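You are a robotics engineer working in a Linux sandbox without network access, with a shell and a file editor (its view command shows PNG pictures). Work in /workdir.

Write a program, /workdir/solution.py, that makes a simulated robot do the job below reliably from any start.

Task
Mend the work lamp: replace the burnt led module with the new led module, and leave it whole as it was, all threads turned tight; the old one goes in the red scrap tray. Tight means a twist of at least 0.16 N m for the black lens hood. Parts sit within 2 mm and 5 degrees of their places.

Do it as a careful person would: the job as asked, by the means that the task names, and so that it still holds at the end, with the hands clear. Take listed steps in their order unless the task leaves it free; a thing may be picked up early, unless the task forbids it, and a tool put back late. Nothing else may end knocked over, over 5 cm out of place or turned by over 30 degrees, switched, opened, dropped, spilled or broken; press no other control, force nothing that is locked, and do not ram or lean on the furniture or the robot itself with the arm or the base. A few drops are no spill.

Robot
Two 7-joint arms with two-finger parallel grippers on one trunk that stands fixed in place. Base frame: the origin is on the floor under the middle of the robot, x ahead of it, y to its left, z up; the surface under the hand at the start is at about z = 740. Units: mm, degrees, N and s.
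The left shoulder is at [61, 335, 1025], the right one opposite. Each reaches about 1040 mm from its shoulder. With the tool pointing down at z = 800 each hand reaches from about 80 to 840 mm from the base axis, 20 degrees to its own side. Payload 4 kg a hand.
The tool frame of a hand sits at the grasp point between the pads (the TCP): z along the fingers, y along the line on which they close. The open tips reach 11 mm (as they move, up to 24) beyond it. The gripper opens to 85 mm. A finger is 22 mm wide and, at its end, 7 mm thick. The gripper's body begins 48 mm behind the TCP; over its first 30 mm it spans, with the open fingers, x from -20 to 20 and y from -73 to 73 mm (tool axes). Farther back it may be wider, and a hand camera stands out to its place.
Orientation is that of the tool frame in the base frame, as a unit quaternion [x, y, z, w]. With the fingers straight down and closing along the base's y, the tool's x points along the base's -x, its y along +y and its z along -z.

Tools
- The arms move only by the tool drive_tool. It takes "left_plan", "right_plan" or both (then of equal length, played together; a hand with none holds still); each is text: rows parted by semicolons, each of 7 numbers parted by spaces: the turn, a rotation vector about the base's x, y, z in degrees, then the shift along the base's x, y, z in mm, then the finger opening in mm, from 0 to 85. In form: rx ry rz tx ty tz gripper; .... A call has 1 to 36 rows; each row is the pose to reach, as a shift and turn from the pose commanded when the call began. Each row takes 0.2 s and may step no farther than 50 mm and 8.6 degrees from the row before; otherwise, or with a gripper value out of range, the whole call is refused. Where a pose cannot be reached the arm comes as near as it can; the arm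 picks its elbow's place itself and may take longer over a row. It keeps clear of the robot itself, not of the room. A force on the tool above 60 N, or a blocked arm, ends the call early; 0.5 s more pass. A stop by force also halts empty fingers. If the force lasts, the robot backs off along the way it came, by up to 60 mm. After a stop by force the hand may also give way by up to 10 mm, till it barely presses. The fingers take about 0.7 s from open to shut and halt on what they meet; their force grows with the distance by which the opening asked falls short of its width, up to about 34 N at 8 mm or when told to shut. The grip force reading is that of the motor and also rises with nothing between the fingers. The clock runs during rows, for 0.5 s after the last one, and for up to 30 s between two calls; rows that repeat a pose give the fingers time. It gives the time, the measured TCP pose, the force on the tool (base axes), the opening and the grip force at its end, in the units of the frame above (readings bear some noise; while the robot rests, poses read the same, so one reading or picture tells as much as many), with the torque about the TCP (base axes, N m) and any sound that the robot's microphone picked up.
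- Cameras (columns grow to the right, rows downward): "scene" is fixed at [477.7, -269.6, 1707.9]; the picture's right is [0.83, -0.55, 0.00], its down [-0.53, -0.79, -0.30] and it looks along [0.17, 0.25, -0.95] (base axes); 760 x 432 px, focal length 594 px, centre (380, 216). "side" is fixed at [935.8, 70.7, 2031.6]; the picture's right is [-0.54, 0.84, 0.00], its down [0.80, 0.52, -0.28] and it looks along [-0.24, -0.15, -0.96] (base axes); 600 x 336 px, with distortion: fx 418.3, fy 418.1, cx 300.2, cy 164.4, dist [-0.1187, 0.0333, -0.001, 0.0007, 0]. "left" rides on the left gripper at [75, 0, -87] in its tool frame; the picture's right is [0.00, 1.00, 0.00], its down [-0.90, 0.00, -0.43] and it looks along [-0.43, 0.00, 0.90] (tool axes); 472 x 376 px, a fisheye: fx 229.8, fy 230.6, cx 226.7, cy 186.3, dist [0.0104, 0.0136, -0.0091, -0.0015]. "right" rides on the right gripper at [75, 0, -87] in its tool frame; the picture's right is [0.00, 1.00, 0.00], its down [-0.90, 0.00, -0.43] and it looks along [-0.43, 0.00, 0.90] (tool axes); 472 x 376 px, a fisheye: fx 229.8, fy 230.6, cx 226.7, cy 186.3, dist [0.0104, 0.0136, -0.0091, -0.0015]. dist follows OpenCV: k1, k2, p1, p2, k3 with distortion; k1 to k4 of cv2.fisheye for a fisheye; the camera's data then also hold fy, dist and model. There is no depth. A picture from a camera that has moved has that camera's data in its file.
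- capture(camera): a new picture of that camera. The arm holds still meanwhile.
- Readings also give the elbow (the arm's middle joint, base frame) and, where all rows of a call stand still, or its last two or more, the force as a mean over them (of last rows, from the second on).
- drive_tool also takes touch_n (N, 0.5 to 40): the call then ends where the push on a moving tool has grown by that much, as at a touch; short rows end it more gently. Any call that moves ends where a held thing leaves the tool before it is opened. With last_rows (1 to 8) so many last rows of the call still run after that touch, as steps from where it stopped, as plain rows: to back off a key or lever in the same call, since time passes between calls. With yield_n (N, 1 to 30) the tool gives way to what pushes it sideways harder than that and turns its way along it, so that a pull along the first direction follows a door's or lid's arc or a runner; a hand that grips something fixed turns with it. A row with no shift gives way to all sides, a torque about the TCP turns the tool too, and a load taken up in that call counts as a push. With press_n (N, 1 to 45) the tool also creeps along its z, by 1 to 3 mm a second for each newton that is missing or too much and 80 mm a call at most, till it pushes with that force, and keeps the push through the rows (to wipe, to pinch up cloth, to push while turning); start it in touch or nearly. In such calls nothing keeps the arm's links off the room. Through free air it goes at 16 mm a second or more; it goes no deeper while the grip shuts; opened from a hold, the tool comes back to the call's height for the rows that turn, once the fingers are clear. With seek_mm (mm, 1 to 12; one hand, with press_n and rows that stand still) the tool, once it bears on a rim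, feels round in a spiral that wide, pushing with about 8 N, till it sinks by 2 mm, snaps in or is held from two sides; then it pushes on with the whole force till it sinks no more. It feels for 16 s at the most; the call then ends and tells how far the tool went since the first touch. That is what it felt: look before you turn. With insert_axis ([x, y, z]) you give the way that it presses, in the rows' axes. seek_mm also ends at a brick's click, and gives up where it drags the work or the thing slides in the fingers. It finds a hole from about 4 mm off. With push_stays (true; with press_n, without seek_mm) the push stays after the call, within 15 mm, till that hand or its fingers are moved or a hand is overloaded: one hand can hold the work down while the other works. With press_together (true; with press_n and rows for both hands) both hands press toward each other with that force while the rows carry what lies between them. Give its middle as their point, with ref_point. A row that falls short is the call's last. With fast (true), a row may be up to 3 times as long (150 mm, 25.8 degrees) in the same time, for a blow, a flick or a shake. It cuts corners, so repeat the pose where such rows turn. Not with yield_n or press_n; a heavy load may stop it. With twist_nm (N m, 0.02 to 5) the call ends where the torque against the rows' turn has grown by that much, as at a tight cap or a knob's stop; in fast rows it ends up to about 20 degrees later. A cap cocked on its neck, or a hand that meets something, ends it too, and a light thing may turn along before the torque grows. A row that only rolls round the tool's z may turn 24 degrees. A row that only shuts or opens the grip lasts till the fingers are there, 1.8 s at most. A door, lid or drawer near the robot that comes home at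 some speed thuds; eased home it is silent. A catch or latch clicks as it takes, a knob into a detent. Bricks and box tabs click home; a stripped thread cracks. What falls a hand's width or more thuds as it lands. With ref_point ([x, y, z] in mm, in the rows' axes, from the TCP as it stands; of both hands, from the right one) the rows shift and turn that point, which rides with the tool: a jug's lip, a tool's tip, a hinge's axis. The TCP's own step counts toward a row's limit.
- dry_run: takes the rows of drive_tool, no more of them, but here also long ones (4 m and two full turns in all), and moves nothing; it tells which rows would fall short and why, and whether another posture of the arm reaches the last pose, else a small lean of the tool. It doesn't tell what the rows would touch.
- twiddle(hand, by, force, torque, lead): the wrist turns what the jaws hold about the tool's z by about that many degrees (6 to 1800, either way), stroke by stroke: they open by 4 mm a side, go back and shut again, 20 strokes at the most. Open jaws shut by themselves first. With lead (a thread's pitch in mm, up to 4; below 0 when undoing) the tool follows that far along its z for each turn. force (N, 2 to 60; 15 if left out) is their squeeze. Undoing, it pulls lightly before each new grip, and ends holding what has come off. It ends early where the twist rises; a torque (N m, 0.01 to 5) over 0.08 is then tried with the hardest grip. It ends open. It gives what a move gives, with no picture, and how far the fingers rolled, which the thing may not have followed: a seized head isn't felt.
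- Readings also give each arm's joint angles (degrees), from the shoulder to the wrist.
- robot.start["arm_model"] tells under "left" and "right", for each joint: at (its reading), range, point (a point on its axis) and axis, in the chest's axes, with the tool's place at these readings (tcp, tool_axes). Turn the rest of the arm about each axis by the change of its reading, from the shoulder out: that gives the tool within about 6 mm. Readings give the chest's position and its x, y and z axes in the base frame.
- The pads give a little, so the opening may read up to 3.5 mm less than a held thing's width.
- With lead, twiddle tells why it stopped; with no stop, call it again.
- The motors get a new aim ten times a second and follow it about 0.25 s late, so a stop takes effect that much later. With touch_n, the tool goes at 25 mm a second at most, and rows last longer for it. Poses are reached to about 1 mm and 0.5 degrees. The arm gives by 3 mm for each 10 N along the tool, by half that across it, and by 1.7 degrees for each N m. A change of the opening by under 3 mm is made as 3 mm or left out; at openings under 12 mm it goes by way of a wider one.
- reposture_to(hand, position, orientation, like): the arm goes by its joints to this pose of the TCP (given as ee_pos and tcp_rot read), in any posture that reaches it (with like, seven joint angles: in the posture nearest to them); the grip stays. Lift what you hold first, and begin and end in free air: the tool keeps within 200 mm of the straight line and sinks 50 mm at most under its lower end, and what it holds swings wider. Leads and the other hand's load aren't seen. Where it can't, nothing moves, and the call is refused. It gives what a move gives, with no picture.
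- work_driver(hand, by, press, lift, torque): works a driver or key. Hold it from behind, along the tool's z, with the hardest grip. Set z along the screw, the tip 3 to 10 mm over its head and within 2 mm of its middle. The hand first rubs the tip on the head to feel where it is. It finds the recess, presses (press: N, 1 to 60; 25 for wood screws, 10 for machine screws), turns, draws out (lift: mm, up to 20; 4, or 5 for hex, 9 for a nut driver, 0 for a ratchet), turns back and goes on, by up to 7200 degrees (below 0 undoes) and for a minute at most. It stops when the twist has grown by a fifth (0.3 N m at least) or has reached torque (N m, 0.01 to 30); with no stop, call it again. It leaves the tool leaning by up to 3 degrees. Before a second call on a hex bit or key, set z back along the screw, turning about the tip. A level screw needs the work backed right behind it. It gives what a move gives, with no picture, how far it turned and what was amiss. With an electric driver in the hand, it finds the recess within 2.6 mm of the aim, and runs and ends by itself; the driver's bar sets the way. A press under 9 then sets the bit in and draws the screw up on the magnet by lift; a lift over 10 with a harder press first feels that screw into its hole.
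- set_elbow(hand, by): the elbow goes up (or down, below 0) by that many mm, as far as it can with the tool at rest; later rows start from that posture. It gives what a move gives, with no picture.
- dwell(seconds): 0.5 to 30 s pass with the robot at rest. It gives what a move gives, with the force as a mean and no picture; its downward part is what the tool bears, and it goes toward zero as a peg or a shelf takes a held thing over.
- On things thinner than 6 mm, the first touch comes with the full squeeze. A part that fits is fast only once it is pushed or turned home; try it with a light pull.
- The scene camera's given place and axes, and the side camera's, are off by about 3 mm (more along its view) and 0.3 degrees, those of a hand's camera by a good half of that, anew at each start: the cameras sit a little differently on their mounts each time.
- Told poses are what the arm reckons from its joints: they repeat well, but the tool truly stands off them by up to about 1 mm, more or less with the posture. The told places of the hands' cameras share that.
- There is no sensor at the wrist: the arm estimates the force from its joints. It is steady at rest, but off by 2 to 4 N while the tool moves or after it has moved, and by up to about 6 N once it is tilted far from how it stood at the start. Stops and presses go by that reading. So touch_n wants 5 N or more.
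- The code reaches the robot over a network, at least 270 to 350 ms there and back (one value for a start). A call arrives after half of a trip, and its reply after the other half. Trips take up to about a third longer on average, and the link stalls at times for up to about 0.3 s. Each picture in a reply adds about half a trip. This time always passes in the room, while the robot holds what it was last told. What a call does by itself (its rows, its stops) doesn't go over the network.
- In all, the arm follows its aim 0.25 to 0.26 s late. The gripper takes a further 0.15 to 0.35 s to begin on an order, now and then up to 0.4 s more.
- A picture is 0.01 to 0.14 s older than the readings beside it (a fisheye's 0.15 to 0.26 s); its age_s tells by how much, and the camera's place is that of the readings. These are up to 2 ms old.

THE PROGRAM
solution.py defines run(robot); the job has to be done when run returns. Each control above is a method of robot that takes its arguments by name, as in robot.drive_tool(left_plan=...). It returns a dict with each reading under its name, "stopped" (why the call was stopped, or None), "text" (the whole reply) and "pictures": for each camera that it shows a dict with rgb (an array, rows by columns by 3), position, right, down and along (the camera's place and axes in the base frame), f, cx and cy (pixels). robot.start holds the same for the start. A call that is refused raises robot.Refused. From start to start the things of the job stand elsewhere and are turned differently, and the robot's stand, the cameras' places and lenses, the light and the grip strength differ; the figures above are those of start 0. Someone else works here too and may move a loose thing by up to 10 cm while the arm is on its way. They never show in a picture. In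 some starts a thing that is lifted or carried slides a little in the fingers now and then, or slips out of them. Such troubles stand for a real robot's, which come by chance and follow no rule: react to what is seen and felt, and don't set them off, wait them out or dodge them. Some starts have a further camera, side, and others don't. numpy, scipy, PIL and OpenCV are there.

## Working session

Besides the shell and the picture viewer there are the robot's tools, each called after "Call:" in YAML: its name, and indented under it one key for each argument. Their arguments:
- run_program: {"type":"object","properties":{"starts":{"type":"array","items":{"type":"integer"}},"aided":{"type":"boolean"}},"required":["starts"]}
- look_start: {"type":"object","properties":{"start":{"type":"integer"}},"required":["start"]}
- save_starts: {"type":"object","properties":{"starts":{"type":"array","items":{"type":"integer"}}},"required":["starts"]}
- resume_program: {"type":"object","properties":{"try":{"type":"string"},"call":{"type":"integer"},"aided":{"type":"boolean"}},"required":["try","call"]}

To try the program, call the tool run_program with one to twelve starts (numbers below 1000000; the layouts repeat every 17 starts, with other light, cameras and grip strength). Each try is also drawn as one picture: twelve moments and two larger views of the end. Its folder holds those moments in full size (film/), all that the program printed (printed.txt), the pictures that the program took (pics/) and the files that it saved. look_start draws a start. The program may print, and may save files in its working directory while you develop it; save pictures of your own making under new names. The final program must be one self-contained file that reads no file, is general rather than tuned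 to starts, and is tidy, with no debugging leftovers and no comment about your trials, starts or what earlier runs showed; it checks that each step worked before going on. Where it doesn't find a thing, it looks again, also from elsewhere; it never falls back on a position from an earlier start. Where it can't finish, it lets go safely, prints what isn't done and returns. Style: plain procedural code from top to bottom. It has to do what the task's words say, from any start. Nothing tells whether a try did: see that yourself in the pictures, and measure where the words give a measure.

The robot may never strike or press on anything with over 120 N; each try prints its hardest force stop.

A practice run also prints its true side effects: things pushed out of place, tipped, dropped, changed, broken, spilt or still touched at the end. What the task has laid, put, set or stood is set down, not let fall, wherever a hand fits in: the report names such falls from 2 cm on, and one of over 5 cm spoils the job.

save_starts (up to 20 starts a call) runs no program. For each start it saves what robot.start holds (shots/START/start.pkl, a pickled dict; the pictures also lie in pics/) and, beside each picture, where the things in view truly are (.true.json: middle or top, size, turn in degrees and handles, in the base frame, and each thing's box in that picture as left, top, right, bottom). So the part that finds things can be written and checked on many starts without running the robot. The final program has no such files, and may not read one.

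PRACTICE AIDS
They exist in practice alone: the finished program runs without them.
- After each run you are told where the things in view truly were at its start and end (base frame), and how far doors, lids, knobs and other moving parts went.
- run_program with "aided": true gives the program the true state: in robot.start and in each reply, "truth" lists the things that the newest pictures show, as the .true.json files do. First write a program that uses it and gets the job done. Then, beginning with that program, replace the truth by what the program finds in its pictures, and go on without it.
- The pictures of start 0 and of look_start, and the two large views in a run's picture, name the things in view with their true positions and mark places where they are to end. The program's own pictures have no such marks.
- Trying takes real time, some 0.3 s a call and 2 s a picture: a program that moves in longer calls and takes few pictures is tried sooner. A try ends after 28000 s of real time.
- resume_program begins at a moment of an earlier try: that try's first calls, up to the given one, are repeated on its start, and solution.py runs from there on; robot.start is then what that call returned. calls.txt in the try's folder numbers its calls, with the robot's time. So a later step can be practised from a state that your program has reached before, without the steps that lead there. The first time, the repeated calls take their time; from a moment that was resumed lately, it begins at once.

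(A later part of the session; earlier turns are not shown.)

```bash
cd /workdir && cat src/c_see.py src/d_find.py
```

```text
# ---------------------------------------------------------------- pictures

def look(hand):
    """A new picture of that hand's camera, with colours reckoned against the table's."""
    return develop(hand, S.robot.capture(camera=hand)['pictures'][hand])


def develop(hand, picture):
    view = SimpleNamespace(hand=hand, picture=picture, tool=tool(hand))
    view.axes = np.array([picture['right'], picture['down'], picture['along']], float)
    view.position = np.array(picture['position'], float) + view.tool.apply(S.mount_error[hand])
    rgb = cv2.GaussianBlur(np.asarray(picture['rgb'], np.float32), (0, 0), 0.7) + 6
    hue = np.stack([np.log(rgb[..., 0] / rgb[..., 1]), np.log(rgb[..., 1] / rgb[..., 2])], -1)
    bright = rgb.mean(-1) > 80
    if hand not in S.table_colour:
        ahead = to_pixels(view, grid(tcp(hand) + [60, 0, 0], 130, 10, TABLE)).round().astype(int)
        column, row = ahead[(ahead >= 0).all(-1) & (ahead < rgb.shape[1::-1]).all(-1)].T
        S.table_colour[hand] = np.median(rgb[row, column][bright[row, column]], 0)
    table = S.table_colour[hand]
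    for tolerance in (0.05, 0.025):
        alike = bright & (np.abs(hue - np.log(table[:2] / table[1:])).max(-1) < tolerance)
        if alike.sum() > 3000:
            table = np.median(rgb[alike], 0)
    r, g, b = np.moveaxis(rgb / table, -1, 0)
    view.seen = unhidden(view)
    view.rgb = np.dstack([r, g, b])
    view.light = (r + g + b) / 3
    view.warmth = np.log(g / b)
    view.brass = np.log(r / b)
    view.yellow = np.clip((g - b) / 0.6, 0, 1)
    view.red = np.clip((r - 1.5 * g) / 0.25, 0, 1)
    view.black = np.clip(-view.warmth / 0.1, 0, 1) * np.clip((0.95 - view.light) / 0.2, 0, 1)
    view.silver = np.clip((b - (r + g) / 2) / 0.1, 0, 1) * (view.light > 0.4) * view.seen
    tint = cv2.GaussianBlur(np.float32(b - (r + g) / 2), (0, 0), 2).clip(0)
    tint = cv2.morphologyEx(tint, cv2.MORPH_TOPHAT, np.ones((81, 81)))
    view.part = {'hood': view.black * (view.light < 0.62) * view.seen,
                 'reflector': np.clip((-view.warmth - 0.06) / 0.03, 0, 1) * (view.light > 0.56) * view.seen,
                 'lens': np.clip((tint - 0.012) / 0.02, 0, 1) * (view.light > 0.7) * view.seen}
    brown = (view.light < 0.62) & (r > 1.04 * g) & (r < 1.33 * g) & (view.warmth < 0.2)
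    view.burnt = np.float32(ndimage.binary_opening(brown, np.ones((6, 6)))) * view.seen
    view.blue = np.clip((-view.warmth - 0.25) / 0.2, 0, 1)
    view.table = np.float32((np.abs(np.log(r / g)) < 0.06) & (np.abs(view.warmth) < 0.045) & (view.light > 0.45))
    return view


def unhidden(view):
    """The part of the picture that lies within the lens's circle and clear of the hand's own fingers."""
    picture, gap = view.picture, width(view.hand) / 2
    row, column = np.indices(picture['rgb'].shape[:2])
    seen = np.float32(np.hypot(column - picture['cx'], row - picture['cy']) < 1.12 * picture['f'])
    tip = min(FINGERTIP, 40 - 0.66 * gap) + 1
    for side in (-1, 1):
        finger = [(x, side * y, z) for x in (-13, 13)
                  for y, z in ((gap - 1.5, tip), (gap + 10, tip), (gap - 1.5, -48), (gap + 25, -20), (80, -48))]
        pixels = to_pixels(view, tcp(view.hand) + view.tool.apply(finger))
        cv2.fillConvexPoly(seen, cv2.convexHull(np.int32(pixels.round())), 0)
    return seen


def to_pixels(view, points):
    picture = view.picture
    x, y, z = np.moveaxis((points - view.position) @ view.axes.T, -1, 0)
    radius = np.hypot(x, y) + 1e-9
    angle = np.minimum(np.arctan2(radius, z), 1.4)
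    scale = angle * np.polyval([*picture['dist'][3::-1], 1], angle ** 2) / radius
    return np.stack([picture['cx'] + picture['f'] * x * scale, picture['cy'] + picture['fy'] * y * scale], -1)


def sample(view, field, points):
    """What a field of the picture reads at points of the base frame."""
    pixels = to_pixels(view, np.asarray(points, float))
    return ndimage.map_coordinates(field, [pixels[..., 1], pixels[..., 0]], order=1)


def patches(view, field, z, smallest, largest, heights=None):
    """The points of each patch, of an area in that range, that a field shows at height z, clear of those heights."""
    ground = grid(view.position, min(500, 2.2 * (view.position[2] - z)), 2, z)
    shown = sample(view, field, ground) > 0.45
    for height in () if heights is None else range(1, 100, 12):
        ray = ground + (view.position - ground) * (TABLE + height - z) / (view.position[2] - z)
        shown &= read_map(heights, ray) < height
    count, labels, stats, _ = cv2.connectedComponentsWithStats(np.uint8(shown))
    return [ground[labels == k] for k in range(1, count) if smallest < 4 * stats[k, cv2.CC_STAT_AREA] < largest]


def circle(radius, z=0.0, count=36):
    return np.array([radius * unit(a) + z * UP for a in np.arange(count) * 360 / count])


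def box_rim(length, breadth, shift=0.0, spacing=3.0):
    """An outline as its points and their outward normals."""
    along = [u for u in np.arange(0, 0.43 * length, spacing) for u in {u, -u}]
    across = [v for v in np.arange(0, 0.37 * breadth, spacing) for v in {v, -v}]
    rim = [(u + shift, k * breadth / 2, 0, 0, k, 0) for u in along for k in (-1, 1)]
    rim += [(k * length / 2 + shift, v, 0, k, 0, 0) for v in across for k in (-1, 1)]
    return np.hsplit(np.array(rim, float), 2)


def silhouette(view, pose, rim, low, high):
    """Set an upright thing's rim to the heights at which the camera sees its outline."""
    points, normals = rim
    facing = ((view.position - placed(pose, points)) * placed((0, 0, pose[2]), normals)).sum(-1) > 0
    return points + np.where(facing, low, high)[:, None] * UP, normals


def contrast(view, field, poses, outline, widths=(0.6, 1.2, 2.4)):
    """By how much a field is stronger inside an outline than outside, for each pose."""
    points, normals = outline
    offsets = np.array(widths)[:, None, None] * normals
    step = sample(view, field, placed(poses, points - offsets)) - sample(view, field, placed(poses, points + offsets))
    return step.mean((-1, -2))


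def climb(score, pose, step):
    """The pose of the best score nearby, and that score."""
    pose, step = np.array(pose, float), np.array(step, float)
    moves = np.array(list(itertools.product(*[(0, -1, 1) if s else (0,) for s in step])))
    for _ in range(60):
        scores = score(pose + moves * step)
        best = int(np.argmax(scores))
        pose += moves[best] * step
        step *= 0.5 if best == 0 else 1.0
        if step.max() < 0.03:
            break
    return pose, float(scores[best])


def surrounded(view, p, radius):
    """How much of a ring round p, as far as it is seen, is bare table."""
    ring = circle(radius, TABLE + 5) + at(p, 0)
    return sample(view, view.table * view.seen, ring).sum() / max(12, sample(view, view.seen, ring).sum())


def best_of(found):
    found = [f for f in found if f is not None]
    return max(found, key=lambda f: f[1])[0] if found else None


# ---------------------------------------------------------------- finding things

def fit_lamp(view, pose):
    """Fit the yellow case and the frame of its switch, leaving out what the hood may hide."""
    for step in (3.0, 0.5):
        rim = box_rim(134, 58)
        points, normals = silhouette(view, pose, rim, np.where(rim[1][:, 0], LID - 5, TABLE + 2), LID - 0.8)
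        seen = placed(pose, points)
        rays = (view.position - seen) / (view.position[2] - seen[:, 2:])
        passing = np.array([seen + rays * (z - seen[:, 2:]) for z in (LID, LID + 18, LID + 37)])
        clear = np.linalg.norm((passing - socket(pose))[..., :2], axis=-1).min(0) > 33
        case = points[clear], normals[clear]
        switch = silhouette(view, pose, box_rim(20, 14, SWITCH, 1.5), LID, LID + 2)
        widths = step * np.array([0.6, 1.2, 2.0]) + 0.3
        pose, score = climb(lambda poses: 0.7 * contrast(view, view.yellow, poses, case, widths)
                            - 0.3 * contrast(view, view.yellow, poses, switch, np.minimum(widths, 2)),
                            pose, (step, step, step))
    sides = contrast(view, view.yellow, pose, case, (3.0,))
    frame = -contrast(view, view.yellow, pose, switch, (2.5,))
    paper = sample(view, view.silver, placed(pose, case[0] + 7 * case[1])).mean()
    return (pose, score) if sides > 0.35 and frame > 0.3 and paper < 0.35 else None


def find_lamp(view):
    found = []
    for patch in patches(view, view.yellow, LID, 1800, 20000):
        around = grid(patch.mean(0), 60, 2, LID)
        blanks = np.uint8(sample(view, view.yellow, around) < 0.35)
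        count, labels, stats, _ = cv2.connectedComponentsWithStats(blanks)
        for k in range(1, count):
            if 30 < stats[k, cv2.CC_STAT_AREA] < 130:
                switch = around[labels == k].mean(0)
                poses = np.array([(*(switch - SWITCH * unit(yaw))[:2], yaw) for yaw in range(-180, 180, 4)])
                rim = box_rim(134, 58)
                scores = contrast(view, view.yellow, poses, (rim[0] + LID * UP, rim[1]), (3, 6))
                found.append(fit_lamp(view, poses[np.argmax(scores)]))
    return best_of(found)


def fit_rim(view, field, p, radius, z):
    """Middle of a round rim near p, inside which the field is stronger, and how clear it is."""
    poses = grid(p, 8, 1, 0).reshape(-1, 3)
    start = poses[np.argmax(contrast(view, field, poses, (circle(radius, z), circle(1.0)), (1.2, 2.4)))]
    return max((climb(lambda poses: contrast(view, field, poses, (circle(radius * scale, z), circle(1.0)), (0.6, 1.2)),
                      start, (0.5, 0.5, 0)) for scale in np.arange(0.95, 1.06, 0.0167)), key=lambda fit: fit[1])


def fit_socket(view, lamp):
    """Set the lamp's pose exactly by the rim of its hood, of its reflector or of its bare collar."""
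    dark, bluish = -view.rgb[..., 0], view.rgb[..., 2]
    middle, clearness = max((fit_rim(view, field, socket(lamp), radius, LID + height) for field, radius, height
                             in ((dark, 29.2, 33), (bluish, 22.35, 30), (dark, 24.4, 8))), key=lambda rim: rim[1])
    return lamp + middle - socket(lamp, 0) if clearness > 0.25 else None


def uppermost(view, lamp):
    """Which part lies uppermost in the socket."""
    def ring(field, radius, z):
        return sample(view, field, socket(lamp, z) + circle(radius)).mean()

    if ring(np.float32(view.rgb[..., 0] < 0.65) * view.black, 25, LID + 37) > 0.6:
        return 'hood'
    if ring(view.blue, 17, LID) < 0.3:
        return 'reflector'
    if min(ring(view.blue, radius, LID) for radius in (14.5, 18)) < 0.9:
        return 'loose module'
    if ring(view.blue, 9, LID) > 0.8:
        return 'nothing'
    return 'new module' if ring(view.light, 7, LID + BODY) > 0.7 else 'old module'


def lie_of(patch):
    """Middle of a patch and the direction of its length."""
    x, y, _ = (patch - patch.mean(0)).T
    return at(patch.mean(0), np.degrees(np.angle(((x + 1j * y) ** 2).sum())) / 2)


def find_loose_module(view, lamp):
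    """Pose of a module that lies loose in the socket or on the case, or None."""
    u, v = np.meshgrid(np.arange(-65, 66), np.arange(-27, 28))
    spots, out = placed(lamp, np.dstack([u, v, np.full(u.shape, LID)])), np.hypot(u - SOCKET, v)
    case = (out > 28.5) & ((np.abs(u - SWITCH) > 12.5) | (np.abs(v) > 9.5))
    hidden = (out < 21) & (sample(view, view.blue, spots) < 0.5) | case & (sample(view, view.yellow, spots) < 0.3)
    hidden = ndimage.binary_opening(hidden & (sample(view, view.seen, spots) > 0.9), np.ones((5, 5)))
    if hidden.sum() < 80:
        return None
    return lie_of(spots[hidden] + (view.position - spots[hidden]) * 10 / (view.position[2] - LID))


def holds_scrap(view, tray):
    """Whether something of a module's size lies in the tray."""
    floor = placed(tray, [(u, v, TABLE + 12) for u in range(-50, 51, 2) for v in range(-36, 37, 2)])
    return 4 * (sample(view, view.rgb[..., 0] / view.rgb[..., 1], floor) < 1.33).sum() > 150


def find_tray(view):
    found = []
    for patch in patches(view, view.red, TRAY_RIM, 2000, 22000):
        (x, y), (a, b), yaw = cv2.minAreaRect(np.float32(patch[:, :2]))
        for pose in ((x, y, yaw), (x, y, yaw + 90)):
            outline = silhouette(view, pose, box_rim(120, 90), TABLE + 8, TRAY_RIM)
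            pose, score = climb(lambda poses: contrast(view, view.red, poses, outline, (2, 4, 8)), pose, (4, 4, 4))
            if score > 0.4 and surrounded(view, pose, 95) > 0.4:
                found.append((pose, score))
    return best_of(found)


def spot_part(view, name):
    """Where the hood, the reflector or the lens shows, whichever way up, on what was free table."""
    field = cv2.morphologyEx(np.float32(view.part[name]), cv2.MORPH_CLOSE, np.ones((7, 7)))
    z, area = TABLE + {'hood': 30, 'reflector': 33, 'lens': 12}[name], SIZE[name][0] ** 2
    found = [patch for patch in patches(view, field, z, 0.3 * area, 1.6 * area, relief(name, 0))
             if np.ptp(patch, axis=0).max() < 1.7 * SIZE[name][0]]
    return best_of([(at(patch.mean(0), 0), -apart(patch.mean(0), view.position)) for patch in found])


def fit_part(view, name, p):
    """Exact pose of the hood, the reflector or the lens and which way up it is, seen from straight above."""
    field = view.black if name == 'hood' else view.silver

    def fit(rim, z, yaws=(0,)):
        def score(poses):
            return contrast(view, field, poses, (rim[0] + z * UP, rim[1]))

        poses = np.vstack([grid(p, 8, 2, yaw).reshape(-1, 3) for yaw in yaws])
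        return climb(score, poses[np.argmax(score(poses))], (1, 1, 4 * (len(yaws) > 1)))

    def ring(values, radius):
        return np.median(sample(view, values, at(pose, top) + circle(radius)))

    top = TABLE + (12 if name == 'lens' else LENGTH[name])
    pose, clearness = fit((circle(27.8 if name == 'hood' else 22), circle(1.0)), top)
    if name == 'lens':
        return pose, clearness, 'upside down' if ring(view.silver, 14) > 0.55 else 'upright'
    if name == 'hood':
        lying = fit(box_rim(40, 59), TABLE + 35, range(0, 180, 15))
        overturned = ring(view.light, 23) < 0.37
    else:
        lying = fit(box_rim(30, 30), TABLE + 40, streaks(view, at(p, TABLE + 42), 12)[:1])
        overturned = ring(view.light, 18) > 0.85 * max(ring(view.light, 14), ring(view.light, 20))
    if lying[1] > clearness:
        return *lying, 'on its side'
    return pose, clearness, 'upside down' if overturned else 'upright'


def streaks(view, p, radius):
    """Direction of the streaks of light along a lying shiny cylinder, and how clear they are (0 to 1)."""
    around = grid(p, radius + 1, 0.5, p[2])
    gx, gy = np.gradient(sample(view, view.light, around))
    inner = apart(around, p) < radius
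    grain = ((gx + 1j * gy)[inner] ** 2).sum() / (gx ** 2 + gy ** 2)[inner].sum()
    return np.degrees(np.angle(grain)) / 2 + 90, abs(grain)


def spot_module(view, name):
    """Where the picture shows a module that lies on the table, apart from the other known things."""
    others = [other for other in S.place if other not in (name, 'lamp', 'tray')]
    found = []
    for patch in patches(view, view.silver if name == 'new module' else view.burnt, TABLE + 16, 50, 650):
        pose = lie_of(patch)
        alone = surrounded(view, pose, 27)
        if (alone > 0.4 and np.ptp(patch, axis=0).max() < 36
                and all(apart(pose, S.place[other]) > SIZE[other][1] / 2 + 8 for other in others)):
            found.append((pose, alone * min(len(patch), 40) - 0.03 * apart(pose, view.position)))
    return best_of(found)


def fit_module(view, p):
    """Middle of the lying module's body and the yaw toward its LED, seen from straight above."""
    z = TABLE + 19
    for _ in range(3):
        around = grid(p, 15, 0.5, z)
        weight = sample(view, view.silver, around) ** 2
        if weight.sum() < 250:
            return None
        p = (around * weight[..., None]).sum((0, 1)) / weight.sum()
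    yaw, clearness = streaks(view, p, 6.2)
    pose = at(p, yaw)
    ends = np.hsplit(np.array([(k * BODY / 2, v, z, k, 0, 0) for k in (-1, 1) for v in (-5, -4, -3, -2, 2, 3, 4, 5)]), 2)
    poses = np.array([pose + u * unit(pose[2]) for u in np.arange(-3, 3, 0.1)])
    scores = contrast(view, view.silver + view.light, poses, ends)
    pose = poses[np.argmax(scores)]
    beyond = placed(pose, [[[(k * u, v, z - 5) for u in (12, 13, 14)] for v in np.arange(-8, 8.1, 0.5)] for k in (-1, 1)])
    lines = np.array([sample(view, field, beyond).mean(-1) for field in (view.brass, view.light / 2)])
    behind, ahead = np.linalg.norm(lines[..., 4:-4] - (lines[..., 8:] + lines[..., :-8]) / 2, axis=0).max(-1)
    if clearness < 0.5 or scores.max() < 0.4 or abs(behind - ahead) < 0.05:
        return None
    return pose + (180 * UP if ahead > behind else 0)


def find_holes(view, lamp):
    """Middle and direction of the socket's two brass rings, or None if they don't show."""
    rings = [circle(1.0, count=12) * radius + (u, 0, LID) for radius in (1.9, 3.4, 0.3) for u in (-PIN, PIN)]
    rings = np.array(rings).reshape(3, -1, 3)

    def score(poses):
        return sample(view, view.rgb[..., 0], placed(poses, rings)).mean(-1) @ (1, -0.7, -0.3)

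    poses = grid(socket(lamp), 4, 0.5, lamp[2]).reshape(-1, 3)
    pose, clearness = climb(score, poses[np.argmax(score(poses))], (0.3, 0.3, 0))
    return pose if clearness > 0.05 else None


def fit_pins(shots, play):
    """Offset (up to play) and turn of the pins under the right hand, from views at several of its yaws."""
    strokes = [(u, 0, -depth) for u in (-PIN, PIN) for depth in (-1.5, 1.2, 3.0, 4.8, 7.5)]
    weights = np.kron(np.eye(2), [-1, 1, 1, 1, -1]).T / 3
    fields = [view.brass - 0.4 * np.log(view.light) for view, _, _ in shots]

    def score(guesses):
        total = 0
        for field, (view, pose, z) in zip(fields, shots):
            right = view.axes[0]
            points = placed(pose, placed(guesses[..., :3], strokes))
            points += guesses[..., None, 3:4] * right + (z - guesses[..., None, 4:]) * UP
            ridge = sum(k * sample(view, field, points + v * right) for k, v in ((1, 0), (-0.5, -1.7), (-0.5, 1.7)))
            total = total + (ridge @ weights).min(-1) + (ridge @ weights).mean(-1)
        return total / 2 / len(shots)

    offsets = np.arange(-play, play + 0.1, 1)
    guesses = np.array(list(itertools.product(offsets, (0,), range(0, 180, 10), offsets, np.arange(24, 45, 2))))
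    fits = [climb(score, guess, (0.4, 0.4, 4, 0.4, 0.8)) for guess in guesses[np.argsort(-score(guesses))[:3]]]
    guess, clearness = max(fits, key=lambda fit: fit[1])
    return guess[:3] if clearness > 0.1 else None
```

```bash
cd /workdir && cat src/f_look.py; cat dev/lg.sh dev/tr.sh dev/br.sh; cat dev/ed1.py | head -40; cat dev/log.py dev/inj.py dev/res.py
```

```text
# ---------------------------------------------------------------- looking

def sight(view, name):
    """The pose at which the picture shows a thing, or None."""
    if name in LENGTH:
        return spot_part(view, name)
    if 'module' in name:
        return spot_module(view, name)
    return find_lamp(view) if name == 'lamp' else find_tray(view)


def nearer_hand(p):
    return 'right' if apart(p, SHOULDER['right']) < max(700, apart(p, SHOULDER['left'])) else 'left'


def hover(hand, p, z=TRAVEL, turns=TURNS):
    """A picture from straight above p, with the TCP at height z if there is room for that."""
    if not (S.holding and hand == 'right'):
        rest(OTHER[hand])
    heights = relief()
    for height, turn in itertools.product((z, z + 20, TRAVEL, TRAVEL + 60), turns):
        yaw = midway(hand, p) + turn
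        angles = leaning(hand, p + CAMERA[0] * unit(yaw), yaw)
        spot = at(p - attitude(*angles).apply(CAMERA), height)
        if fits(hand, spot - 8 * UP, angles, heights, S.opening[hand], reserve=-8):
            travel(hand, spot, angles)
            view = look(hand)
            chart(view)
            return view
    raise Trouble('the %s hand cannot look at %s' % (hand, np.round(p[:2])))


def search(name):
    """Look for a thing all over the table; yields each pose at which it seems to be."""
    for hand in ('left', 'right') if name == 'tray' else ('right', 'left'):
        for p, yaw in itertools.product(LOOKOUTS[hand], (90, 200)):
            rest(OTHER[hand])
            travel(hand, np.array(p), (yaw,), within=4)
            pose = sight(look(hand), name)
            if pose is not None and apart(pose, SHOULDER[nearer_hand(pose)]) < 850:
                yield pose
    raise Trouble('the %s is nowhere to be seen' % name)


def examine(hand, name, **where):
    """Find a thing's exact pose from close above it; returns the picture that showed it."""
    close = height = TABLE + (75 if 'module' in name else 130 if name == 'tray' else 110)
    leads = search(name)
    for _ in range(14):
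        view = hover(hand, S.place[name], height, **where)
        pose = sight(view, name)
        if pose is None and height == close:
            height = TRAVEL + 50
            continue
        S.place[name] = next(leads) if pose is None else pose
        if height == close and apart(view.position, pose) < 15:
            return view
        height = close
    raise Trouble('the %s does not show clearly' % name)


def examine_part(hand, name):
    """Find the hood, the reflector or the lens exactly; returns which way up it is."""
    for turns in (TURNS, TURNS[::-1]):
        pose, clearness, way = fit_part(examine(hand, name, turns=turns), name, S.place[name])
        if clearness > 0.2:
            S.place[name] = pose
            return way
    raise Trouble('the %s does not show clearly' % name)


def examine_lying(hand, **where):
    """Find the new module exactly; returns the picture, or None if it doesn't lie flat."""
    for _ in range(2):
        view = examine(hand, 'new module', **where)
        pose = fit_module(view, S.place['new module'])
        if pose is not None:
            S.place['new module'] = pose
            return view
    return None


def examine_socket(hand, **where):
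    """Find the socket from straight above it, by its rim or else by the case; returns the picture."""
    for _ in range(3):
        view = hover(hand, socket(S.place['lamp']), TABLE + 115, **where)
        lamp = fit_socket(view, S.place['lamp'])
        if lamp is None:
            examine(hand, 'lamp')
            continue
        S.place['lamp'] = lamp
        if apart(socket(lamp), view.position) < 8:
            break
    return view


def expect_in_socket(part):
    view = examine_socket('right')
    seen = uppermost(view, S.place['lamp'])
    if seen != part:
        raise Trouble('the socket shows: %s; expected: %s' % (seen, part))
    return view


def calibrate(hand, name):
    """Two looks from opposite sides tell by how much a camera is off on its mount."""
    for _ in range(3):
        if hand in S.calibrated:
            return
        looks = []
        for turns in ((-90, -45, -135, -160), (90, 135, 45, 160)):
            view = examine_socket(hand, turns=turns) if name == 'lamp' else examine_lying(hand, turns=turns)
            if view is None or name == 'lamp' and fit_socket(view, S.place[name]) is None:
                raise Trouble('the %s does not show clearly' % name)
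            looks.append((view.tool.as_matrix(), S.place[name]))
        (first, p), (second, q) = looks
        if apart(p, q) < 11:
            S.mount_error[hand][:2] += np.linalg.solve((first - second)[:2, :2], (q - p)[:2])
            S.calibrated.add(hand)


def confirm(hand, name):
    """A last look before the hand goes down, in case the thing was moved meanwhile."""
    pose = sight(look(hand), name)
    if pose is not None and apart(pose, S.place[name]) < SIZE[name][1] / 6 + 5:
        return
    partly_hidden = room(relief(name), S.place[name]) < SIZE[name][1] / 2 + 30
    if not partly_hidden or name in ('lamp', 'tray'):
        S.place[name] = S.place[name] if pose is None else pose
        raise Trouble('the %s is no longer where it was' % name)


def note_lens(p):
    """Put the lens on the map if it lies loose near p."""
    lens = sight(hover(nearer_hand(p), p, TRAVEL + 80), 'lens')
    if lens is not None:
        S.place['lens'] = lens


def survey():
    """Map the table and find the lamp, the tray and the new module."""
    views = []
    for hand in ('right', 'left'):
        rest(hand)
        views.append(look(hand))
    for hand in ('left', 'right'):
        rest(OTHER[hand])
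        travel(hand, LOOKOUTS[hand][0], (90,), within=4)
        views.append(look(hand))
    for view in views:
        chart(view)
    for name in ('lamp', 'tray', 'new module'):
        found = [(pose, -apart(pose, view.position)) for view in views for pose in [sight(view, name)] if pose is not None]
        S.place[name] = best_of(found) if found else next(search(name))
        S.bare |= covered(name, 20)

#!/bin/bash
# lg.sh run [from-pattern] : compact log
sed -e 's/array(//g; s/np.float64//g; s/  */ /g; s/the right tool went since the first touch/went/; s/; now lies on the row.*//; s/; is now the measured one//; s/stopped in row [0-9]* (\(left\|right\) hand)://; s/\* drive_tool //; s/\.0\([],)]\)/\1/g' /workdir/runs/$1/log.txt | awk -v p="${2:-.}" '$0~p{f=1} f' | cut -c1-230
#!/bin/bash
# troubles with some context
/workdir/dev/lg.sh $1 | grep -e '!!' -e 'SLIP' -e search -e examine_part -e find_loose -e recover -e "${2:-zzzz}" | cut -c1-${W:-175}
#!/bin/bash
# brief log
for r in "$@"; do for d in /workdir/runs/$r*; do echo "== $(basename $d)"; /workdir/dev/lg.sh $(basename $d) | grep -e '!!' -e SLI[DP] -e SHORT -e fit_pins -e 'touch_n.: [23][0-9]' -e seek -e 'torque' -e recover -e search -e 'left the tool' -e thud -e END | sed -e "s/'heard: /'/; s/{'hand.*} right//; s/the twist at the wrist rose to the torque asked for/TORQUE/; s/it sank and bears again, or is held from two sides/sank/" | cut -c1-${W:-150}; done; done
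import re
def sub(f, a, b):
    s = open(f).read(); assert s.count(a) == 1, (f, a, s.count(a)); open(f, 'w').write(s.replace(a, b))
def fn(f, name, new):
    s = open(f).read()
    m = re.search(r'^def %s\(.*?(?=^\S(?!.*\):$)|^def |\Z)' % name, s, re.S | re.M)
    i = s.index('def %s(' % name); j = re.compile(r'\n\n+(?=[^\s])').search(s, i)
    j = j.start() + 1 if j else len(s)
    open(f, 'w').write(s[:i] + new.strip('\n') + '\n' + s[j:] if new.strip() else s[:i] + s[j:].lstrip('\n'))
C, D, E_, F, G, B, A = ['/workdir/src/%s.py' % n for n in 'c_see d_find e_plan f_look g_job b_motion a_head'.split()]


# ================= dev logging
import functools, traceback, time as _time
np.set_printoptions(precision=1, suppress=True, linewidth=200)
_LOG = open('log.txt', 'w'); _JO = open('joints.txt', 'w'); _T = {}; _D = [0]; _N = [0]
_NAMES = {'lamp': 'yellow lamp body', 'tray': 'red scrap tray', 'hood': 'black lens hood', 'reflector': 'reflector', 'new module': 'new led module', 'old module': 'burnt led module', 'lens': 'lens'}
def _log(*a): print('%6.1f #%d' % (S.reply['clock'], _N[0]), '  '*_D[0], *a, file=_LOG, flush=True)
def _truth(r):
    for t in r.get('truth', []) or []:
        if 'centre' in t: _T[t['name']] = t
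def _tr(name):
    t = _T.get(_NAMES[name]); return None if t is None else (t['centre'], t['yaw'], t['tilt'])
_R = {}
def _rel():
    for h in ('left', 'right'):
        n = getattr(S, 'load', {}).get(h)
        if not n: _R.pop(h, None); continue
        t = _T.get(_NAMES[n])
        if t is None or _NAMES[n] not in [x['name'] for x in S.reply.get('truth', [])]: continue
        v = np.append(tool(h).inv().apply(np.array(t['centre'])-tcp(h)), [wrap(t['yaw']-S.angles[h][0]), t['tilt']])
        if h not in _R or np.abs(v-_R[h])[:3].max() > 1.6 or (abs(S.angles[h][1:]).max() < 1 and max(abs(wrap(v[3]-_R[h][3], 0, 90)), abs(v[4]-_R[h][4])) > 2.5):
            _log('SLID' if h in _R and (n != 'old module' and h == 'right' or np.abs(v-_R[h])[:3].max() > 2.5) else 'held', h, n, v, 'at', tcp(h).round()); _R[h] = v
class _Robot:
    def __init__(self, r): self._r = r; self.start = r.start; self.Refused = r.Refused; _truth(r.start)
    def __getattr__(self, k):
        f = getattr(self._r, k)
        def g(**kw):
            r = f(**kw); _N[0] += 1; _truth(r)
            if k != 'capture':
                S.reply = r; _rel()
                _h = kw.get('hand') or ('left' if 'left_plan' in kw else 'right'); print(_N[0], _h, np.round(tcp(_h)), np.round(S.angles.get(_h, 0)), np.round(r[_h+'_joint angles']), np.round(r[_h+'_elbow']), 'w', width(_h), file=_JO, flush=True)
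                h = kw.get('hand') or ('left' if 'left_plan' in kw else 'right')
                ex = [l for l in r['text'].split('\n') if any(w in l for w in ('went', 'heard', 'rolled', 'stopped'))]
                if ex or 'press_n' in kw or k != 'drive_tool':
                    S.reply = r
                    _log('*', k, {a: b for a, b in kw.items() if 'plan' not in a}, h, np.array(r[h+'_ee_pos']), 'F', r[h+'_force'], 'w', r[h+'_gripper_width'], [e[:150].replace('the commanded pose', '').replace('the force on the tool changed by as much as was asked', 'TOUCH') for e in ex])
            return r
        return g
def _wrap(name, show=None):
    f = globals()[name]
    @functools.wraps(f)
    def g(*a, **k):
        short = [x if isinstance(x, (str, int, float)) else np.array(x) if isinstance(x, (np.ndarray, tuple)) else '.' for x in a]
        if not show: _log(name, *short); _D[0] += 1
        try:
            r = f(*a, **k)
        except Trouble as e:
            if not hasattr(e, 'seen'): e.seen = 1; _log('!! TROUBLE', e)
            raise
        finally:
            if not show: _D[0] -= 1
        if show: _log(name, *short, '->', show(r, *a))
        return r
    globals()[name] = g
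for _n in 'survey take_off_hood take_off_reflector pull_old_module scrap_old_module plug_in_new_module put_back_reflector put_back_hood put_back_lamp hold_lamp shift_lamp park fetch take_new_module lay_module_ready measure_pins get_clear recover set_down push_pins_in lift_off_lamp take_module lay_module_flat insert_module let_go turn_over stand_up put_back_lens lift_out set_in make_room'.split():
    if _n in globals(): _wrap(_n)
_wrap('examine', lambda r, h, n: (S.place[n], 'true', _tr(n)))
_wrap('examine_socket', lambda r, h: (socket(S.place['lamp'], 0), 'true', socket((*_tr('lamp')[0][:2], _tr('lamp')[1]), 0)))
_wrap('confirm', lambda r, h, n, *a: ('true', _tr(n)))
_wrap('calibrate', lambda r, h, n: S.mount_error[h])
_wrap('grasp', lambda r, h, n, *a: (tcp(h), width(h), S.reply[h+'_grip_force']))
_wrap('fit_pins', lambda r, s, p: (len(s), r, 'true', wrap(_tr('new module')[1]-s[-1][1][2], 0, 90), _tr('new module')[2]))
_wrap('uppermost', lambda r, *a: r)
_wrap('meeting_place', lambda r, *a: r)
_wrap('find_holes', lambda r, v, l: (r, socket(l)))
_drive = drive
def drive(hand, p, angles=None, step=40.0, **o):
    r = _drive(hand, p, angles, step, **o)
    miss = np.linalg.norm(tcp(hand)-p); skew = np.degrees((tool(hand)*S.aim[hand][1].inv()).magnitude())
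    if not r and not o and (miss > 5 or skew > 3): _log('SHORT', hand, np.array(p), np.array(S.angles[hand]), 'miss %.0f skew %.0f' % (miss, skew), S.reply[hand+'_joint angles'])
    return r
_run = run
def run(robot):
    _run(_Robot(robot))
    _log('END', {n: _tr(n) for n in _NAMES}, 'cpu', _time.process_time())
_wrap("note_lens", lambda r, p: (S.place.get("lens"), _tr("lens")))
_wrap('examine_lying', lambda r, h: (r is not None, S.place['new module']))
_wrap('land', lambda r, p: (r - p).round(2).tolist())
_wrap('holds_scrap', lambda r, *a: r)
_wrap('find_loose_module', lambda r, *a: (r, _tr('old module'), _tr('new module')))
_wrap('examine_part', lambda r, h, n: (r, S.place[n], 'true', _tr(n)))
_wrap('feel_lens', lambda r: r)
_search = search
def search(name):
    for p in _search(name):
        _log('search', name, p, 'true', _tr(name)); yield p

# ================= dev: make things slip, to practise recovery
_I = SimpleNamespace(armed=None, done=set(), rng=None, step=None)
_P = {'lamp': 0.2, 'hood': 0.7, 'reflector': 0.7, 'lens': 0.2, 'old module': 0.4, 'new module': 0.2}
_carry, _drive2, _persist = carry, drive, persist
def persist(step):
    _I.step = step.__name__; return _persist(step)
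def carry(hand, name, lean=(0, 0)):
    _carry(hand, name, lean)
    if _I.rng is None: _I.rng = np.random.default_rng(int(abs(np.sum(S.robot.start['pictures']['scene']['position']))*1000) + _SEED)
    key = (_I.step, name, hand)
    _I.armed = None
    if key not in _I.done:
        _I.done.add(key)
        if _I.rng.random() < _P[name]: _I.armed = (hand, tcp(hand), _I.rng.uniform(10, 70) if name not in LENGTH else _I.rng.uniform(40, 85) if tcp(hand)[2] > 800 else _I.rng.uniform(80, 190))
def drive(hand, p, angles=None, step=40.0, **o):
    if _I.armed and _I.armed[0] == hand and S.load[hand]:
        _, p0, d = _I.armed; a = S.aim[hand][0]
        if np.linalg.norm(p - p0) > d:
            s = next(s for s in np.linspace(0, 1, 200) if np.linalg.norm(a + (p - a)*s - p0) >= d)
            a1 = S.angles[hand] if angles is None else np.append(angles, [0., 0.])[:3]
            _I.armed = None
            _drive2(hand, a + (p - a)*s, S.angles[hand] + (a1 - S.angles[hand])*s, step)
            was, name = S.opening[hand], S.load[hand]
            S.opening[hand] = width(hand) + 5; stand(hand, 3); S.opening[hand] = was; stand(hand, 3)
            _log('SLIP made', hand, name, 'after %.0f' % d, tcp(hand).round(), 'now', _tr(name), 'lens', _tr('lens'))
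            check_load(hand)
    return _drive2(hand, p, angles, step, **o)
_SEED = 0

def _init(robot, left=None, right=None):
    robot = _Robot(robot)
    S.robot, S.reply = robot, robot.start
    S.aim, S.angles, S.table_colour, S.place, S.lean = {}, {}, {}, {}, {}
    S.opening = {h: (85.0 if width(h) > 84 else 0.0) for h in SHOULDER}; S.load = {'left': None, 'right': None}
    S.mount_error, S.calibrated = {'left': np.zeros(3), 'right': np.zeros(3)}, set()
    S.bare, S.holding, S.home, S.astray = np.zeros(AREA.shape[:2], bool), False, [], {}
    S.snapped = False; S.parked = {}; S.leverage = 600.0
    for h in SHOULDER:
        y, t, s = (tool(h)*DOWN.inv()).as_euler('ZYX', degrees=True); S.angles[h] = np.array([wrap(y, 160), -t, s]); take_bearings(h)
def F(h='right'): return np.array(S.reply[h+'_force'])
def tr(*names):
    S.robot.capture(camera='left'); return [(n, _tr(n)) for n in names]
def _resurvey(*loose):
    """map the table as it was before the loose parts came to lie on it"""
    for h in SHOULDER: grip(h, 85)
    views = []
    for hand in ('right', 'left'):
        rest(hand); views.append(look(hand))
    for hand in ('left', 'right'):
        rest(OTHER[hand]); travel(hand, LOOKOUTS[hand][0], (90,), within=4); views.append(look(hand))
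    for view in views: chart(view)
    S.robot.capture(camera='scene')
    for n in ('lamp', 'tray') + loose:
        c, y, t = _tr(n); S.place[n] = at(c, y); S.bare |= covered(n, 20 if n in ('lamp', 'tray') else 8)
```

```bash
cd /workdir && ls runs | tail -12; dev/lg.sh 058_start14 | grep -n -e take_new_module -e TROUBLE | head -30; dev/lg.sh 058_start14 plug_in_new | head -50
```

```text
054_start52
055_start52
056_start52
057_start52
058_start12
058_start14
058_start16
058_start3
058_start32
058_start52
058_start56
058_start9
30: 244.2 #79 !! TROUBLE the hood slipped out of the right hand
40: 296.8 #108 !! TROUBLE the right hand did not get hold of the hood
83: 483.8 #210 take_new_module
104: 550.3 #247 !! TROUBLE the left hand met something on its way down
108: 563.3 #254 take_new_module
117: 591.6 #270 !! TROUBLE the left hand met something on its way down
121: 605.1 #277 take_new_module
130: 631.8 #292 !! TROUBLE the left hand met something on its way down
134: 645.8 #299 take_new_module
143: 671.1 #313 !! TROUBLE the left hand met something on its way down
147: 683.7 #320 take_new_module
156: 707.8 #334 !! TROUBLE the left hand met something on its way down
160: 722.0 #342 take_new_module
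169: 747.0 #356 !! TROUBLE the left hand met something on its way down
173: 760.4 #363 take_new_module
182: 786.6 #377 !! TROUBLE the left hand met something on its way down
 474.3 #205 plug_in_new_module
 483.8 #210 examine right lamp -> ([ 637. , -147.1, -80.9]), 'true', ([637, -146, 765], -81, 0))
 483.8 #210 take_new_module
 483.8 #210 lay_module_flat
 488.4 #214 examine right new module -> ([ 660.4, -303.8, -25.9]), 'true', ([663, -304, 750], 154, 90))
 488.4 #214 examine_lying right -> (True, [ 660.8, -303.9, 152.7]))
 488.4 #214 lay_module_ready
 494.3 #218 confirm right new module -> ('true', ([663, -304, 750], 154, 90))
 499.0 #220 grasp right new module 22 -> ([ 660.5, -303.9, 766.4]), 19.5, 36.2)
 499.0 #220 set_down right .
 501.5 #221 held right new module [ 2. -0.2 16.3 90.3 90. ] at [ 660. -304. 874.]
 505.4 #222 SLID right new module [ 1.5 -0.3 16.4 87. 90. ] at [ 495. -105. 874.]
 510.2 #224 SLID right new module [ 2.3 0.5 16.1 90. 90. ] at [ 496. -104. 766.]
 510.2 #224 {'touch_n': 6} right [ 496. -103.7 766.1] F [0.3, -0.4, 2.5] w 19.5 [" TOUCH
 521.9 #230 examine left new module -> ([ 494.3, -104.7, -23.5]), 'true', ([498, -105, 750], -110, 90))
 521.9 #230 examine_lying left -> (True, [ 494. , -105. , 160.7]))
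 531.8 #235 examine left new module -> ([ 497.8, -103.1, -22.9]), 'true', ([498, -105, 750], -110, 90))
 531.8 #235 examine_lying left -> (True, [ 497.6, -103.2, 159.2]))
 531.8 #235 calibrate left new module -> [-1.9 -0.6 0. ]
 540.2 #240 examine left new module -> ([ 495.5, -103.8, -27.3]), 'true', ([498, -105, 750], -110, 90))
 540.2 #240 examine_lying left -> (True, [ 495.7, -104.1, 160.7]))
 547.5 #246 confirm left new module -> ('true', ([498, -105, 750], -110, 90))
 550.3 #247 {'touch_n': 8} left [ 508.4 -110.7 783.8] F [-2.8, 0.6, 0.8] w 43.5 [" TOUCH
 550.3 #247 !! TROUBLE the left hand met something on its way down
 550.3 #247 get_clear
 558.2 #251 plug_in_new_module
 563.3 #254 examine right lamp -> ([ 637. , -146.1, -80.9]), 'true', ([637, -146, 765], -81, 0))
 563.3 #254 take_new_module
 563.3 #254 lay_module_flat
 568.2 #258 examine right new module -> ([ 495.6, -104.7, -11.7]), 'true', ([498, -105, 750], -110, 90))
 568.2 #258 examine_lying right -> (True, [ 495.7, -104.7, 161.3]))
 568.2 #258 calibrate left new module -> [-1.9 -0.6 0. ]
 580.5 #263 examine left new module -> ([ 495.7, -103.7, -34.1]), 'true', ([498, -105, 750], -110, 90))
 580.5 #263 examine_lying left -> (True, [ 495.9, -103.8, 160. ]))
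 589.0 #269 confirm left new module -> ('true', ([498, -105, 750], -110, 90))
 591.6 #270 {'touch_n': 8} left [ 508.3 -108.1 788.1] F [-0.4, 3.6, 1.1] w 43.2 [" TOUCH
 591.6 #270 !! TROUBLE the left hand met something on its way down
 591.6 #270 get_clear
 599.3 #274 plug_in_new_module
 605.1 #277 examine right lamp -> ([ 637. , -146.2, -80.8]), 'true', ([637, -146, 765], -81, 0))
 605.1 #277 take_new_module
 605.1 #277 lay_module_flat
 610.9 #281 examine right new module -> ([ 495.6, -104.5, -34.4]), 'true', ([498, -105, 750], -110, 90))
 610.9 #281 examine_lying right -> (True, [ 495.9, -104.5, 159. ]))
 610.9 #281 calibrate left new module -> [-1.9 -0.6 0. ]
 624.6 #287 examine left new module -> ([ 495.6, -104. , -42. ]), 'true', ([498, -105, 750], -110, 90))
 624.6 #287 examine_lying left -> (True, [ 495.9, -104.2, 159.7]))
 629.6 #291 confirm left new module -> ('true', ([498, -105, 750], -110, 90))
 631.8 #292 {'touch_n': 8} left [ 507.8 -109.1 796.1] F [-0.5, -0.6, -2.4] w 40.8 [" TOUCH
 631.8 #292 !! TROUBLE the left hand met something on its way down
```

```bash
cd /workdir && dev/lg.sh 058_start52 | tail -60 | head -45; ls runs/058_start52
```

```text
1243.7 #600 put_back_hood
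1243.7 #600 take_off_hood
1243.7 #600 put_back_lens
1243.7 #600 hold_lamp
1248.6 #603 examine right lamp -> ([ 562.8, -168.4, -68.7]), 'true', ([563, -169, 765], -69, 0))
1248.6 #603 calibrate right lamp -> [-2.2 -0.2 0. ]
1248.6 #603 calibrate right lamp -> [-2.2 -0.2 0. ]
1252.7 #607 examine_socket right -> ([ 575. , -199.6, 0. ]), 'true', [ 575.2, -200.7, 0. ]))
1264.4 #612 confirm left lamp -> ('true', ([563, -169, 765], -69, 0))
1270.7 #614 grasp left lamp -> ([ 546.3, -123. , 763.6]), 58, 35.8)
1275.7 #617 examine right lamp -> ([ 563.6, -167.7, -68.5]), 'true', ([564, -169, 765], -69, 0))
1286.9 #622 feel_lens -> 27.800000000000068
1286.9 #622 fetch lens reflector
1286.9 #622 hold_lamp
1290.8 #625 examine_socket right -> ([ 575. , -199.1, 0. ]), 'true', [ 576.2, -200.7, 0. ]))
1290.8 #625 uppermost . [ 562.5 -167.5 -68.5] -> reflector
1290.8 #625 stand_up lens
1304.1 #630 * reposture_to {'hand': 'left', 'position': [(578.1602533738062), (-63.027438871730645), (945)], 'orientation': [(0.6176694951019808), (-0.6397762678187457), (0.410481325829801), (0.20168243131564412)], 'like': [(-11.6
1306.7 #631 * reposture_to {'hand': 'left', 'position': [(579.8349613335185), (131.91128796507385), (945)], 'orientation': [(0.5998719247136711), (-0.754853032522159), (0.24694059015388506), (0.09680350286465512)], 'like': [(-9.8)
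1309.3 #632 * reposture_to {'hand': 'left', 'position': [(488.26302151644984), (407.85376290955236), (1010.899019863766)], 'orientation': [(0.7097300693940214), (-0.7044545854713254), (0.004576003865697393), (0.002454749478425339)
1314.3 #636 examine right lens -> ([ 298.4, -258.7, 0. ]), 'true', ([298, -259, 752], -89, 0))
1314.3 #636 examine_part right lens -> ('upright', [ 298.5, -258.9, 0. ]), 'true', ([298, -259, 752], -89, 0))
1314.3 #636 make_room lens
1320.7 #640 examine right lamp -> ([ 563.4, -167.4, -68.6]), 'true', ([564, -169, 765], -69, 0))
1320.7 #640 calibrate right lamp -> [-2.2 -0.2 0. ]
1320.7 #640 calibrate right lamp -> [-2.2 -0.2 0. ]
1324.7 #644 examine_socket right -> ([ 575.7, -199.2, 0. ]), 'true', [ 576.2, -200.7, 0. ]))
1324.7 #644 !! TROUBLE there is no room to take the lens
1324.7 #644 get_clear
1330.3 #646 put_back_hood
1330.3 #646 take_off_hood
1330.3 #646 put_back_lens
1330.3 #646 hold_lamp
1335.3 #649 examine right lamp -> ([ 563.5, -167.6, -68.6]), 'true', ([564, -169, 765], -69, 0))
1335.3 #649 calibrate right lamp -> [-2.2 -0.2 0. ]
1335.3 #649 calibrate right lamp -> [-2.2 -0.2 0. ]
1339.1 #653 examine_socket right -> ([ 575.7, -198.8, 0. ]), 'true', [ 576.2, -200.7, 0. ]))
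1350.6 #658 confirm left lamp -> ('true', ([564, -169, 765], -69, 0))
1357.0 #660 grasp left lamp -> ([ 546.3, -122.3, 763.7]), 58, 35.8)
1362.0 #663 examine right lamp -> ([ 563.9, -167.4, -68.5]), 'true', ([565, -168, 765], -69, 0))
1373.1 #668 feel_lens -> 28.100000000000023
1373.1 #668 fetch lens reflector
1373.1 #668 hold_lamp
1377.0 #671 examine_socket right -> ([ 576.1, -198.8, 0. ]), 'true', [ 576.2, -199.7, 0. ]))
1377.0 #671 uppermost . [ 563.6 -167.2 -68.5] -> reflector
calls.txt
film
film.png
joints.txt
log.txt
pics
printed.txt
solution.py
```

```bash
cd /workdir && sed -n '/^24[3-9] /p;/^26[7-9] /p;/^270 /p;/^29[0-2] /p' runs/058_start14/joints.txt; dev/lg.sh 058_start14 plug_in_new | grep -e 'touch_n' -e END | cut -c1-400; grep END runs/058_start14/log.txt; ls runs/058_start14/pics | tail -5; ls runs/058_start14/film; sed -n '243,250p' runs/058_start14/calls.txt | cut -c1-300
```

```text
243 left [ 507. -108.  799.] [161.   0.   0.] [ 57.  58.  30.  63. -28.  65.  -9.] [ 260.   31. 1243.] w 41.6
244 left [ 507. -109.  798.] [161.   0.   0.] [ 57.  58.  29.  63. -28.  65.  -9.] [ 260.   32. 1244.] w 41.6
245 left [ 507. -108.  798.] [161.   0.   0.] [ 57.  58.  29.  64. -28.  64.  -9.] [ 260.   32. 1244.] w 41.6
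247 left [ 508. -111.  784.] [161.   0.   0.] [ 57.  59.  28.  65. -28.  62.  -8.] [ 263.   31. 1241.] w 43.5
248 right [ 489. -410. 1044.] [90.  0.  0.] [  7.  18.  25.  86.  -8.  77. -71.] [ 196. -319. 1423.] w 85.1
249 left [ 507. -111.  874.] [160.  -1.   1.] [ 57.  53.  30.  60. -24.  72. -11.] [ 248.   51. 1278.] w 51.2
267 left [ 507. -109.  798.] [160.   0.   0.] [ 56.  58.  27.  64. -25.  64. -10.] [ 264.   37. 1248.] w 41.9
268 left [ 508. -109.  798.] [160.   0.   0.] [ 56.  58.  26.  63. -25.  64.  -9.] [ 267.   38. 1246.] w 41.9
270 left [ 508. -108.  788.] [160.   0.   0.] [ 56.  59.  28.  64. -26.  63.  -9.] [ 265.   33. 1241.] w 43.2
290 left [ 508. -108.  798.] [160.   0.   0.] [ 56.  58.  27.  63. -25.  65.  -9.] [ 266.   37. 1245.] w 40.8
292 left [ 508. -109.  796.] [160.   0.   0.] [ 56.  58.  26.  63. -25.  64.  -9.] [ 267.   37. 1244.] w 40.8
 510.2 #224 {'touch_n': 6} right [ 496. -103.7 766.1] F [0.3, -0.4, 2.5] w 19.5 [" TOUCH
 550.3 #247 {'touch_n': 8} left [ 508.4 -110.7 783.8] F [-2.8, 0.6, 0.8] w 43.5 [" TOUCH
 591.6 #270 {'touch_n': 8} left [ 508.3 -108.1 788.1] F [-0.4, 3.6, 1.1] w 43.2 [" TOUCH
 631.8 #292 {'touch_n': 8} left [ 507.8 -109.1 796.1] F [-0.5, -0.6, -2.4] w 40.8 [" TOUCH
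 671.1 #313 {'touch_n': 8} left [ 507.5 -107.9 793.2] F [-0.2, 0.9, -2] w 40.8 [" TOUCH
 707.8 #334 {'touch_n': 8} left [ 508.4 -107.9 793.5] F [-0.6, 0.4, -1.7] w 40.8 [" TOUCH
 747.0 #356 {'touch_n': 8} left [ 506.7 -107.4 793.4] F [-0.1, 0.2, -1.9] w 41.3 [" TOUCH
 786.6 #377 {'touch_n': 8} left [ 508.6 -108.8 793.3] F [-0.1, 1.3, -1.3] w 41.6 [" TOUCH
 794.9 #381 END {'lamp': ([637, -146, 765], -81, 0), 'tray': ([712, 146, 754], -51, 0), 'hood': ([503, -167, 758], -58, 0), 'reflector': ([484, -356, 755], -81, 0), 'new module': ([498, -105, 750], -110, 90), 'old module': ([720, 
 794.9 #381  END {'lamp': ([637.0, -146.0, 765.0], -81.0, 0), 'tray': ([712.0, 146.0, 754.0], -51.0, 0), 'hood': ([503.0, -167.0, 758.0], -58.0, 0), 'reflector': ([484.0, -356.0, 755.0], -81.0, 0), 'new module': ([498.0, -105.0, 750.0], -110.0, 90), 'old module': ([720.0, 157.0, 754.0], -71.0, 90), 'lens': ([484.0, -356.0, 776.0], -81.0, 0)} cpu 9.717219934
410_right.png
416_left.json
416_left.png
420_left.json
420_left.png
00_0s.png
01_29s.png
02_57s.png
03_82s.png
04_105s.png
05_132s.png
06_280s.png
07_346s.png
08_429s.png
09_538s.png
10_664s.png
11_795s.png
243 545.3 s drive_tool
244 546.4 s drive_tool
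245 547.5 s drive_tool
246 547.8 s capture
247 550.3 s drive_tool
248 551.4 s drive_tool
249 553.5 s drive_tool
250 557.1 s drive_tool
```

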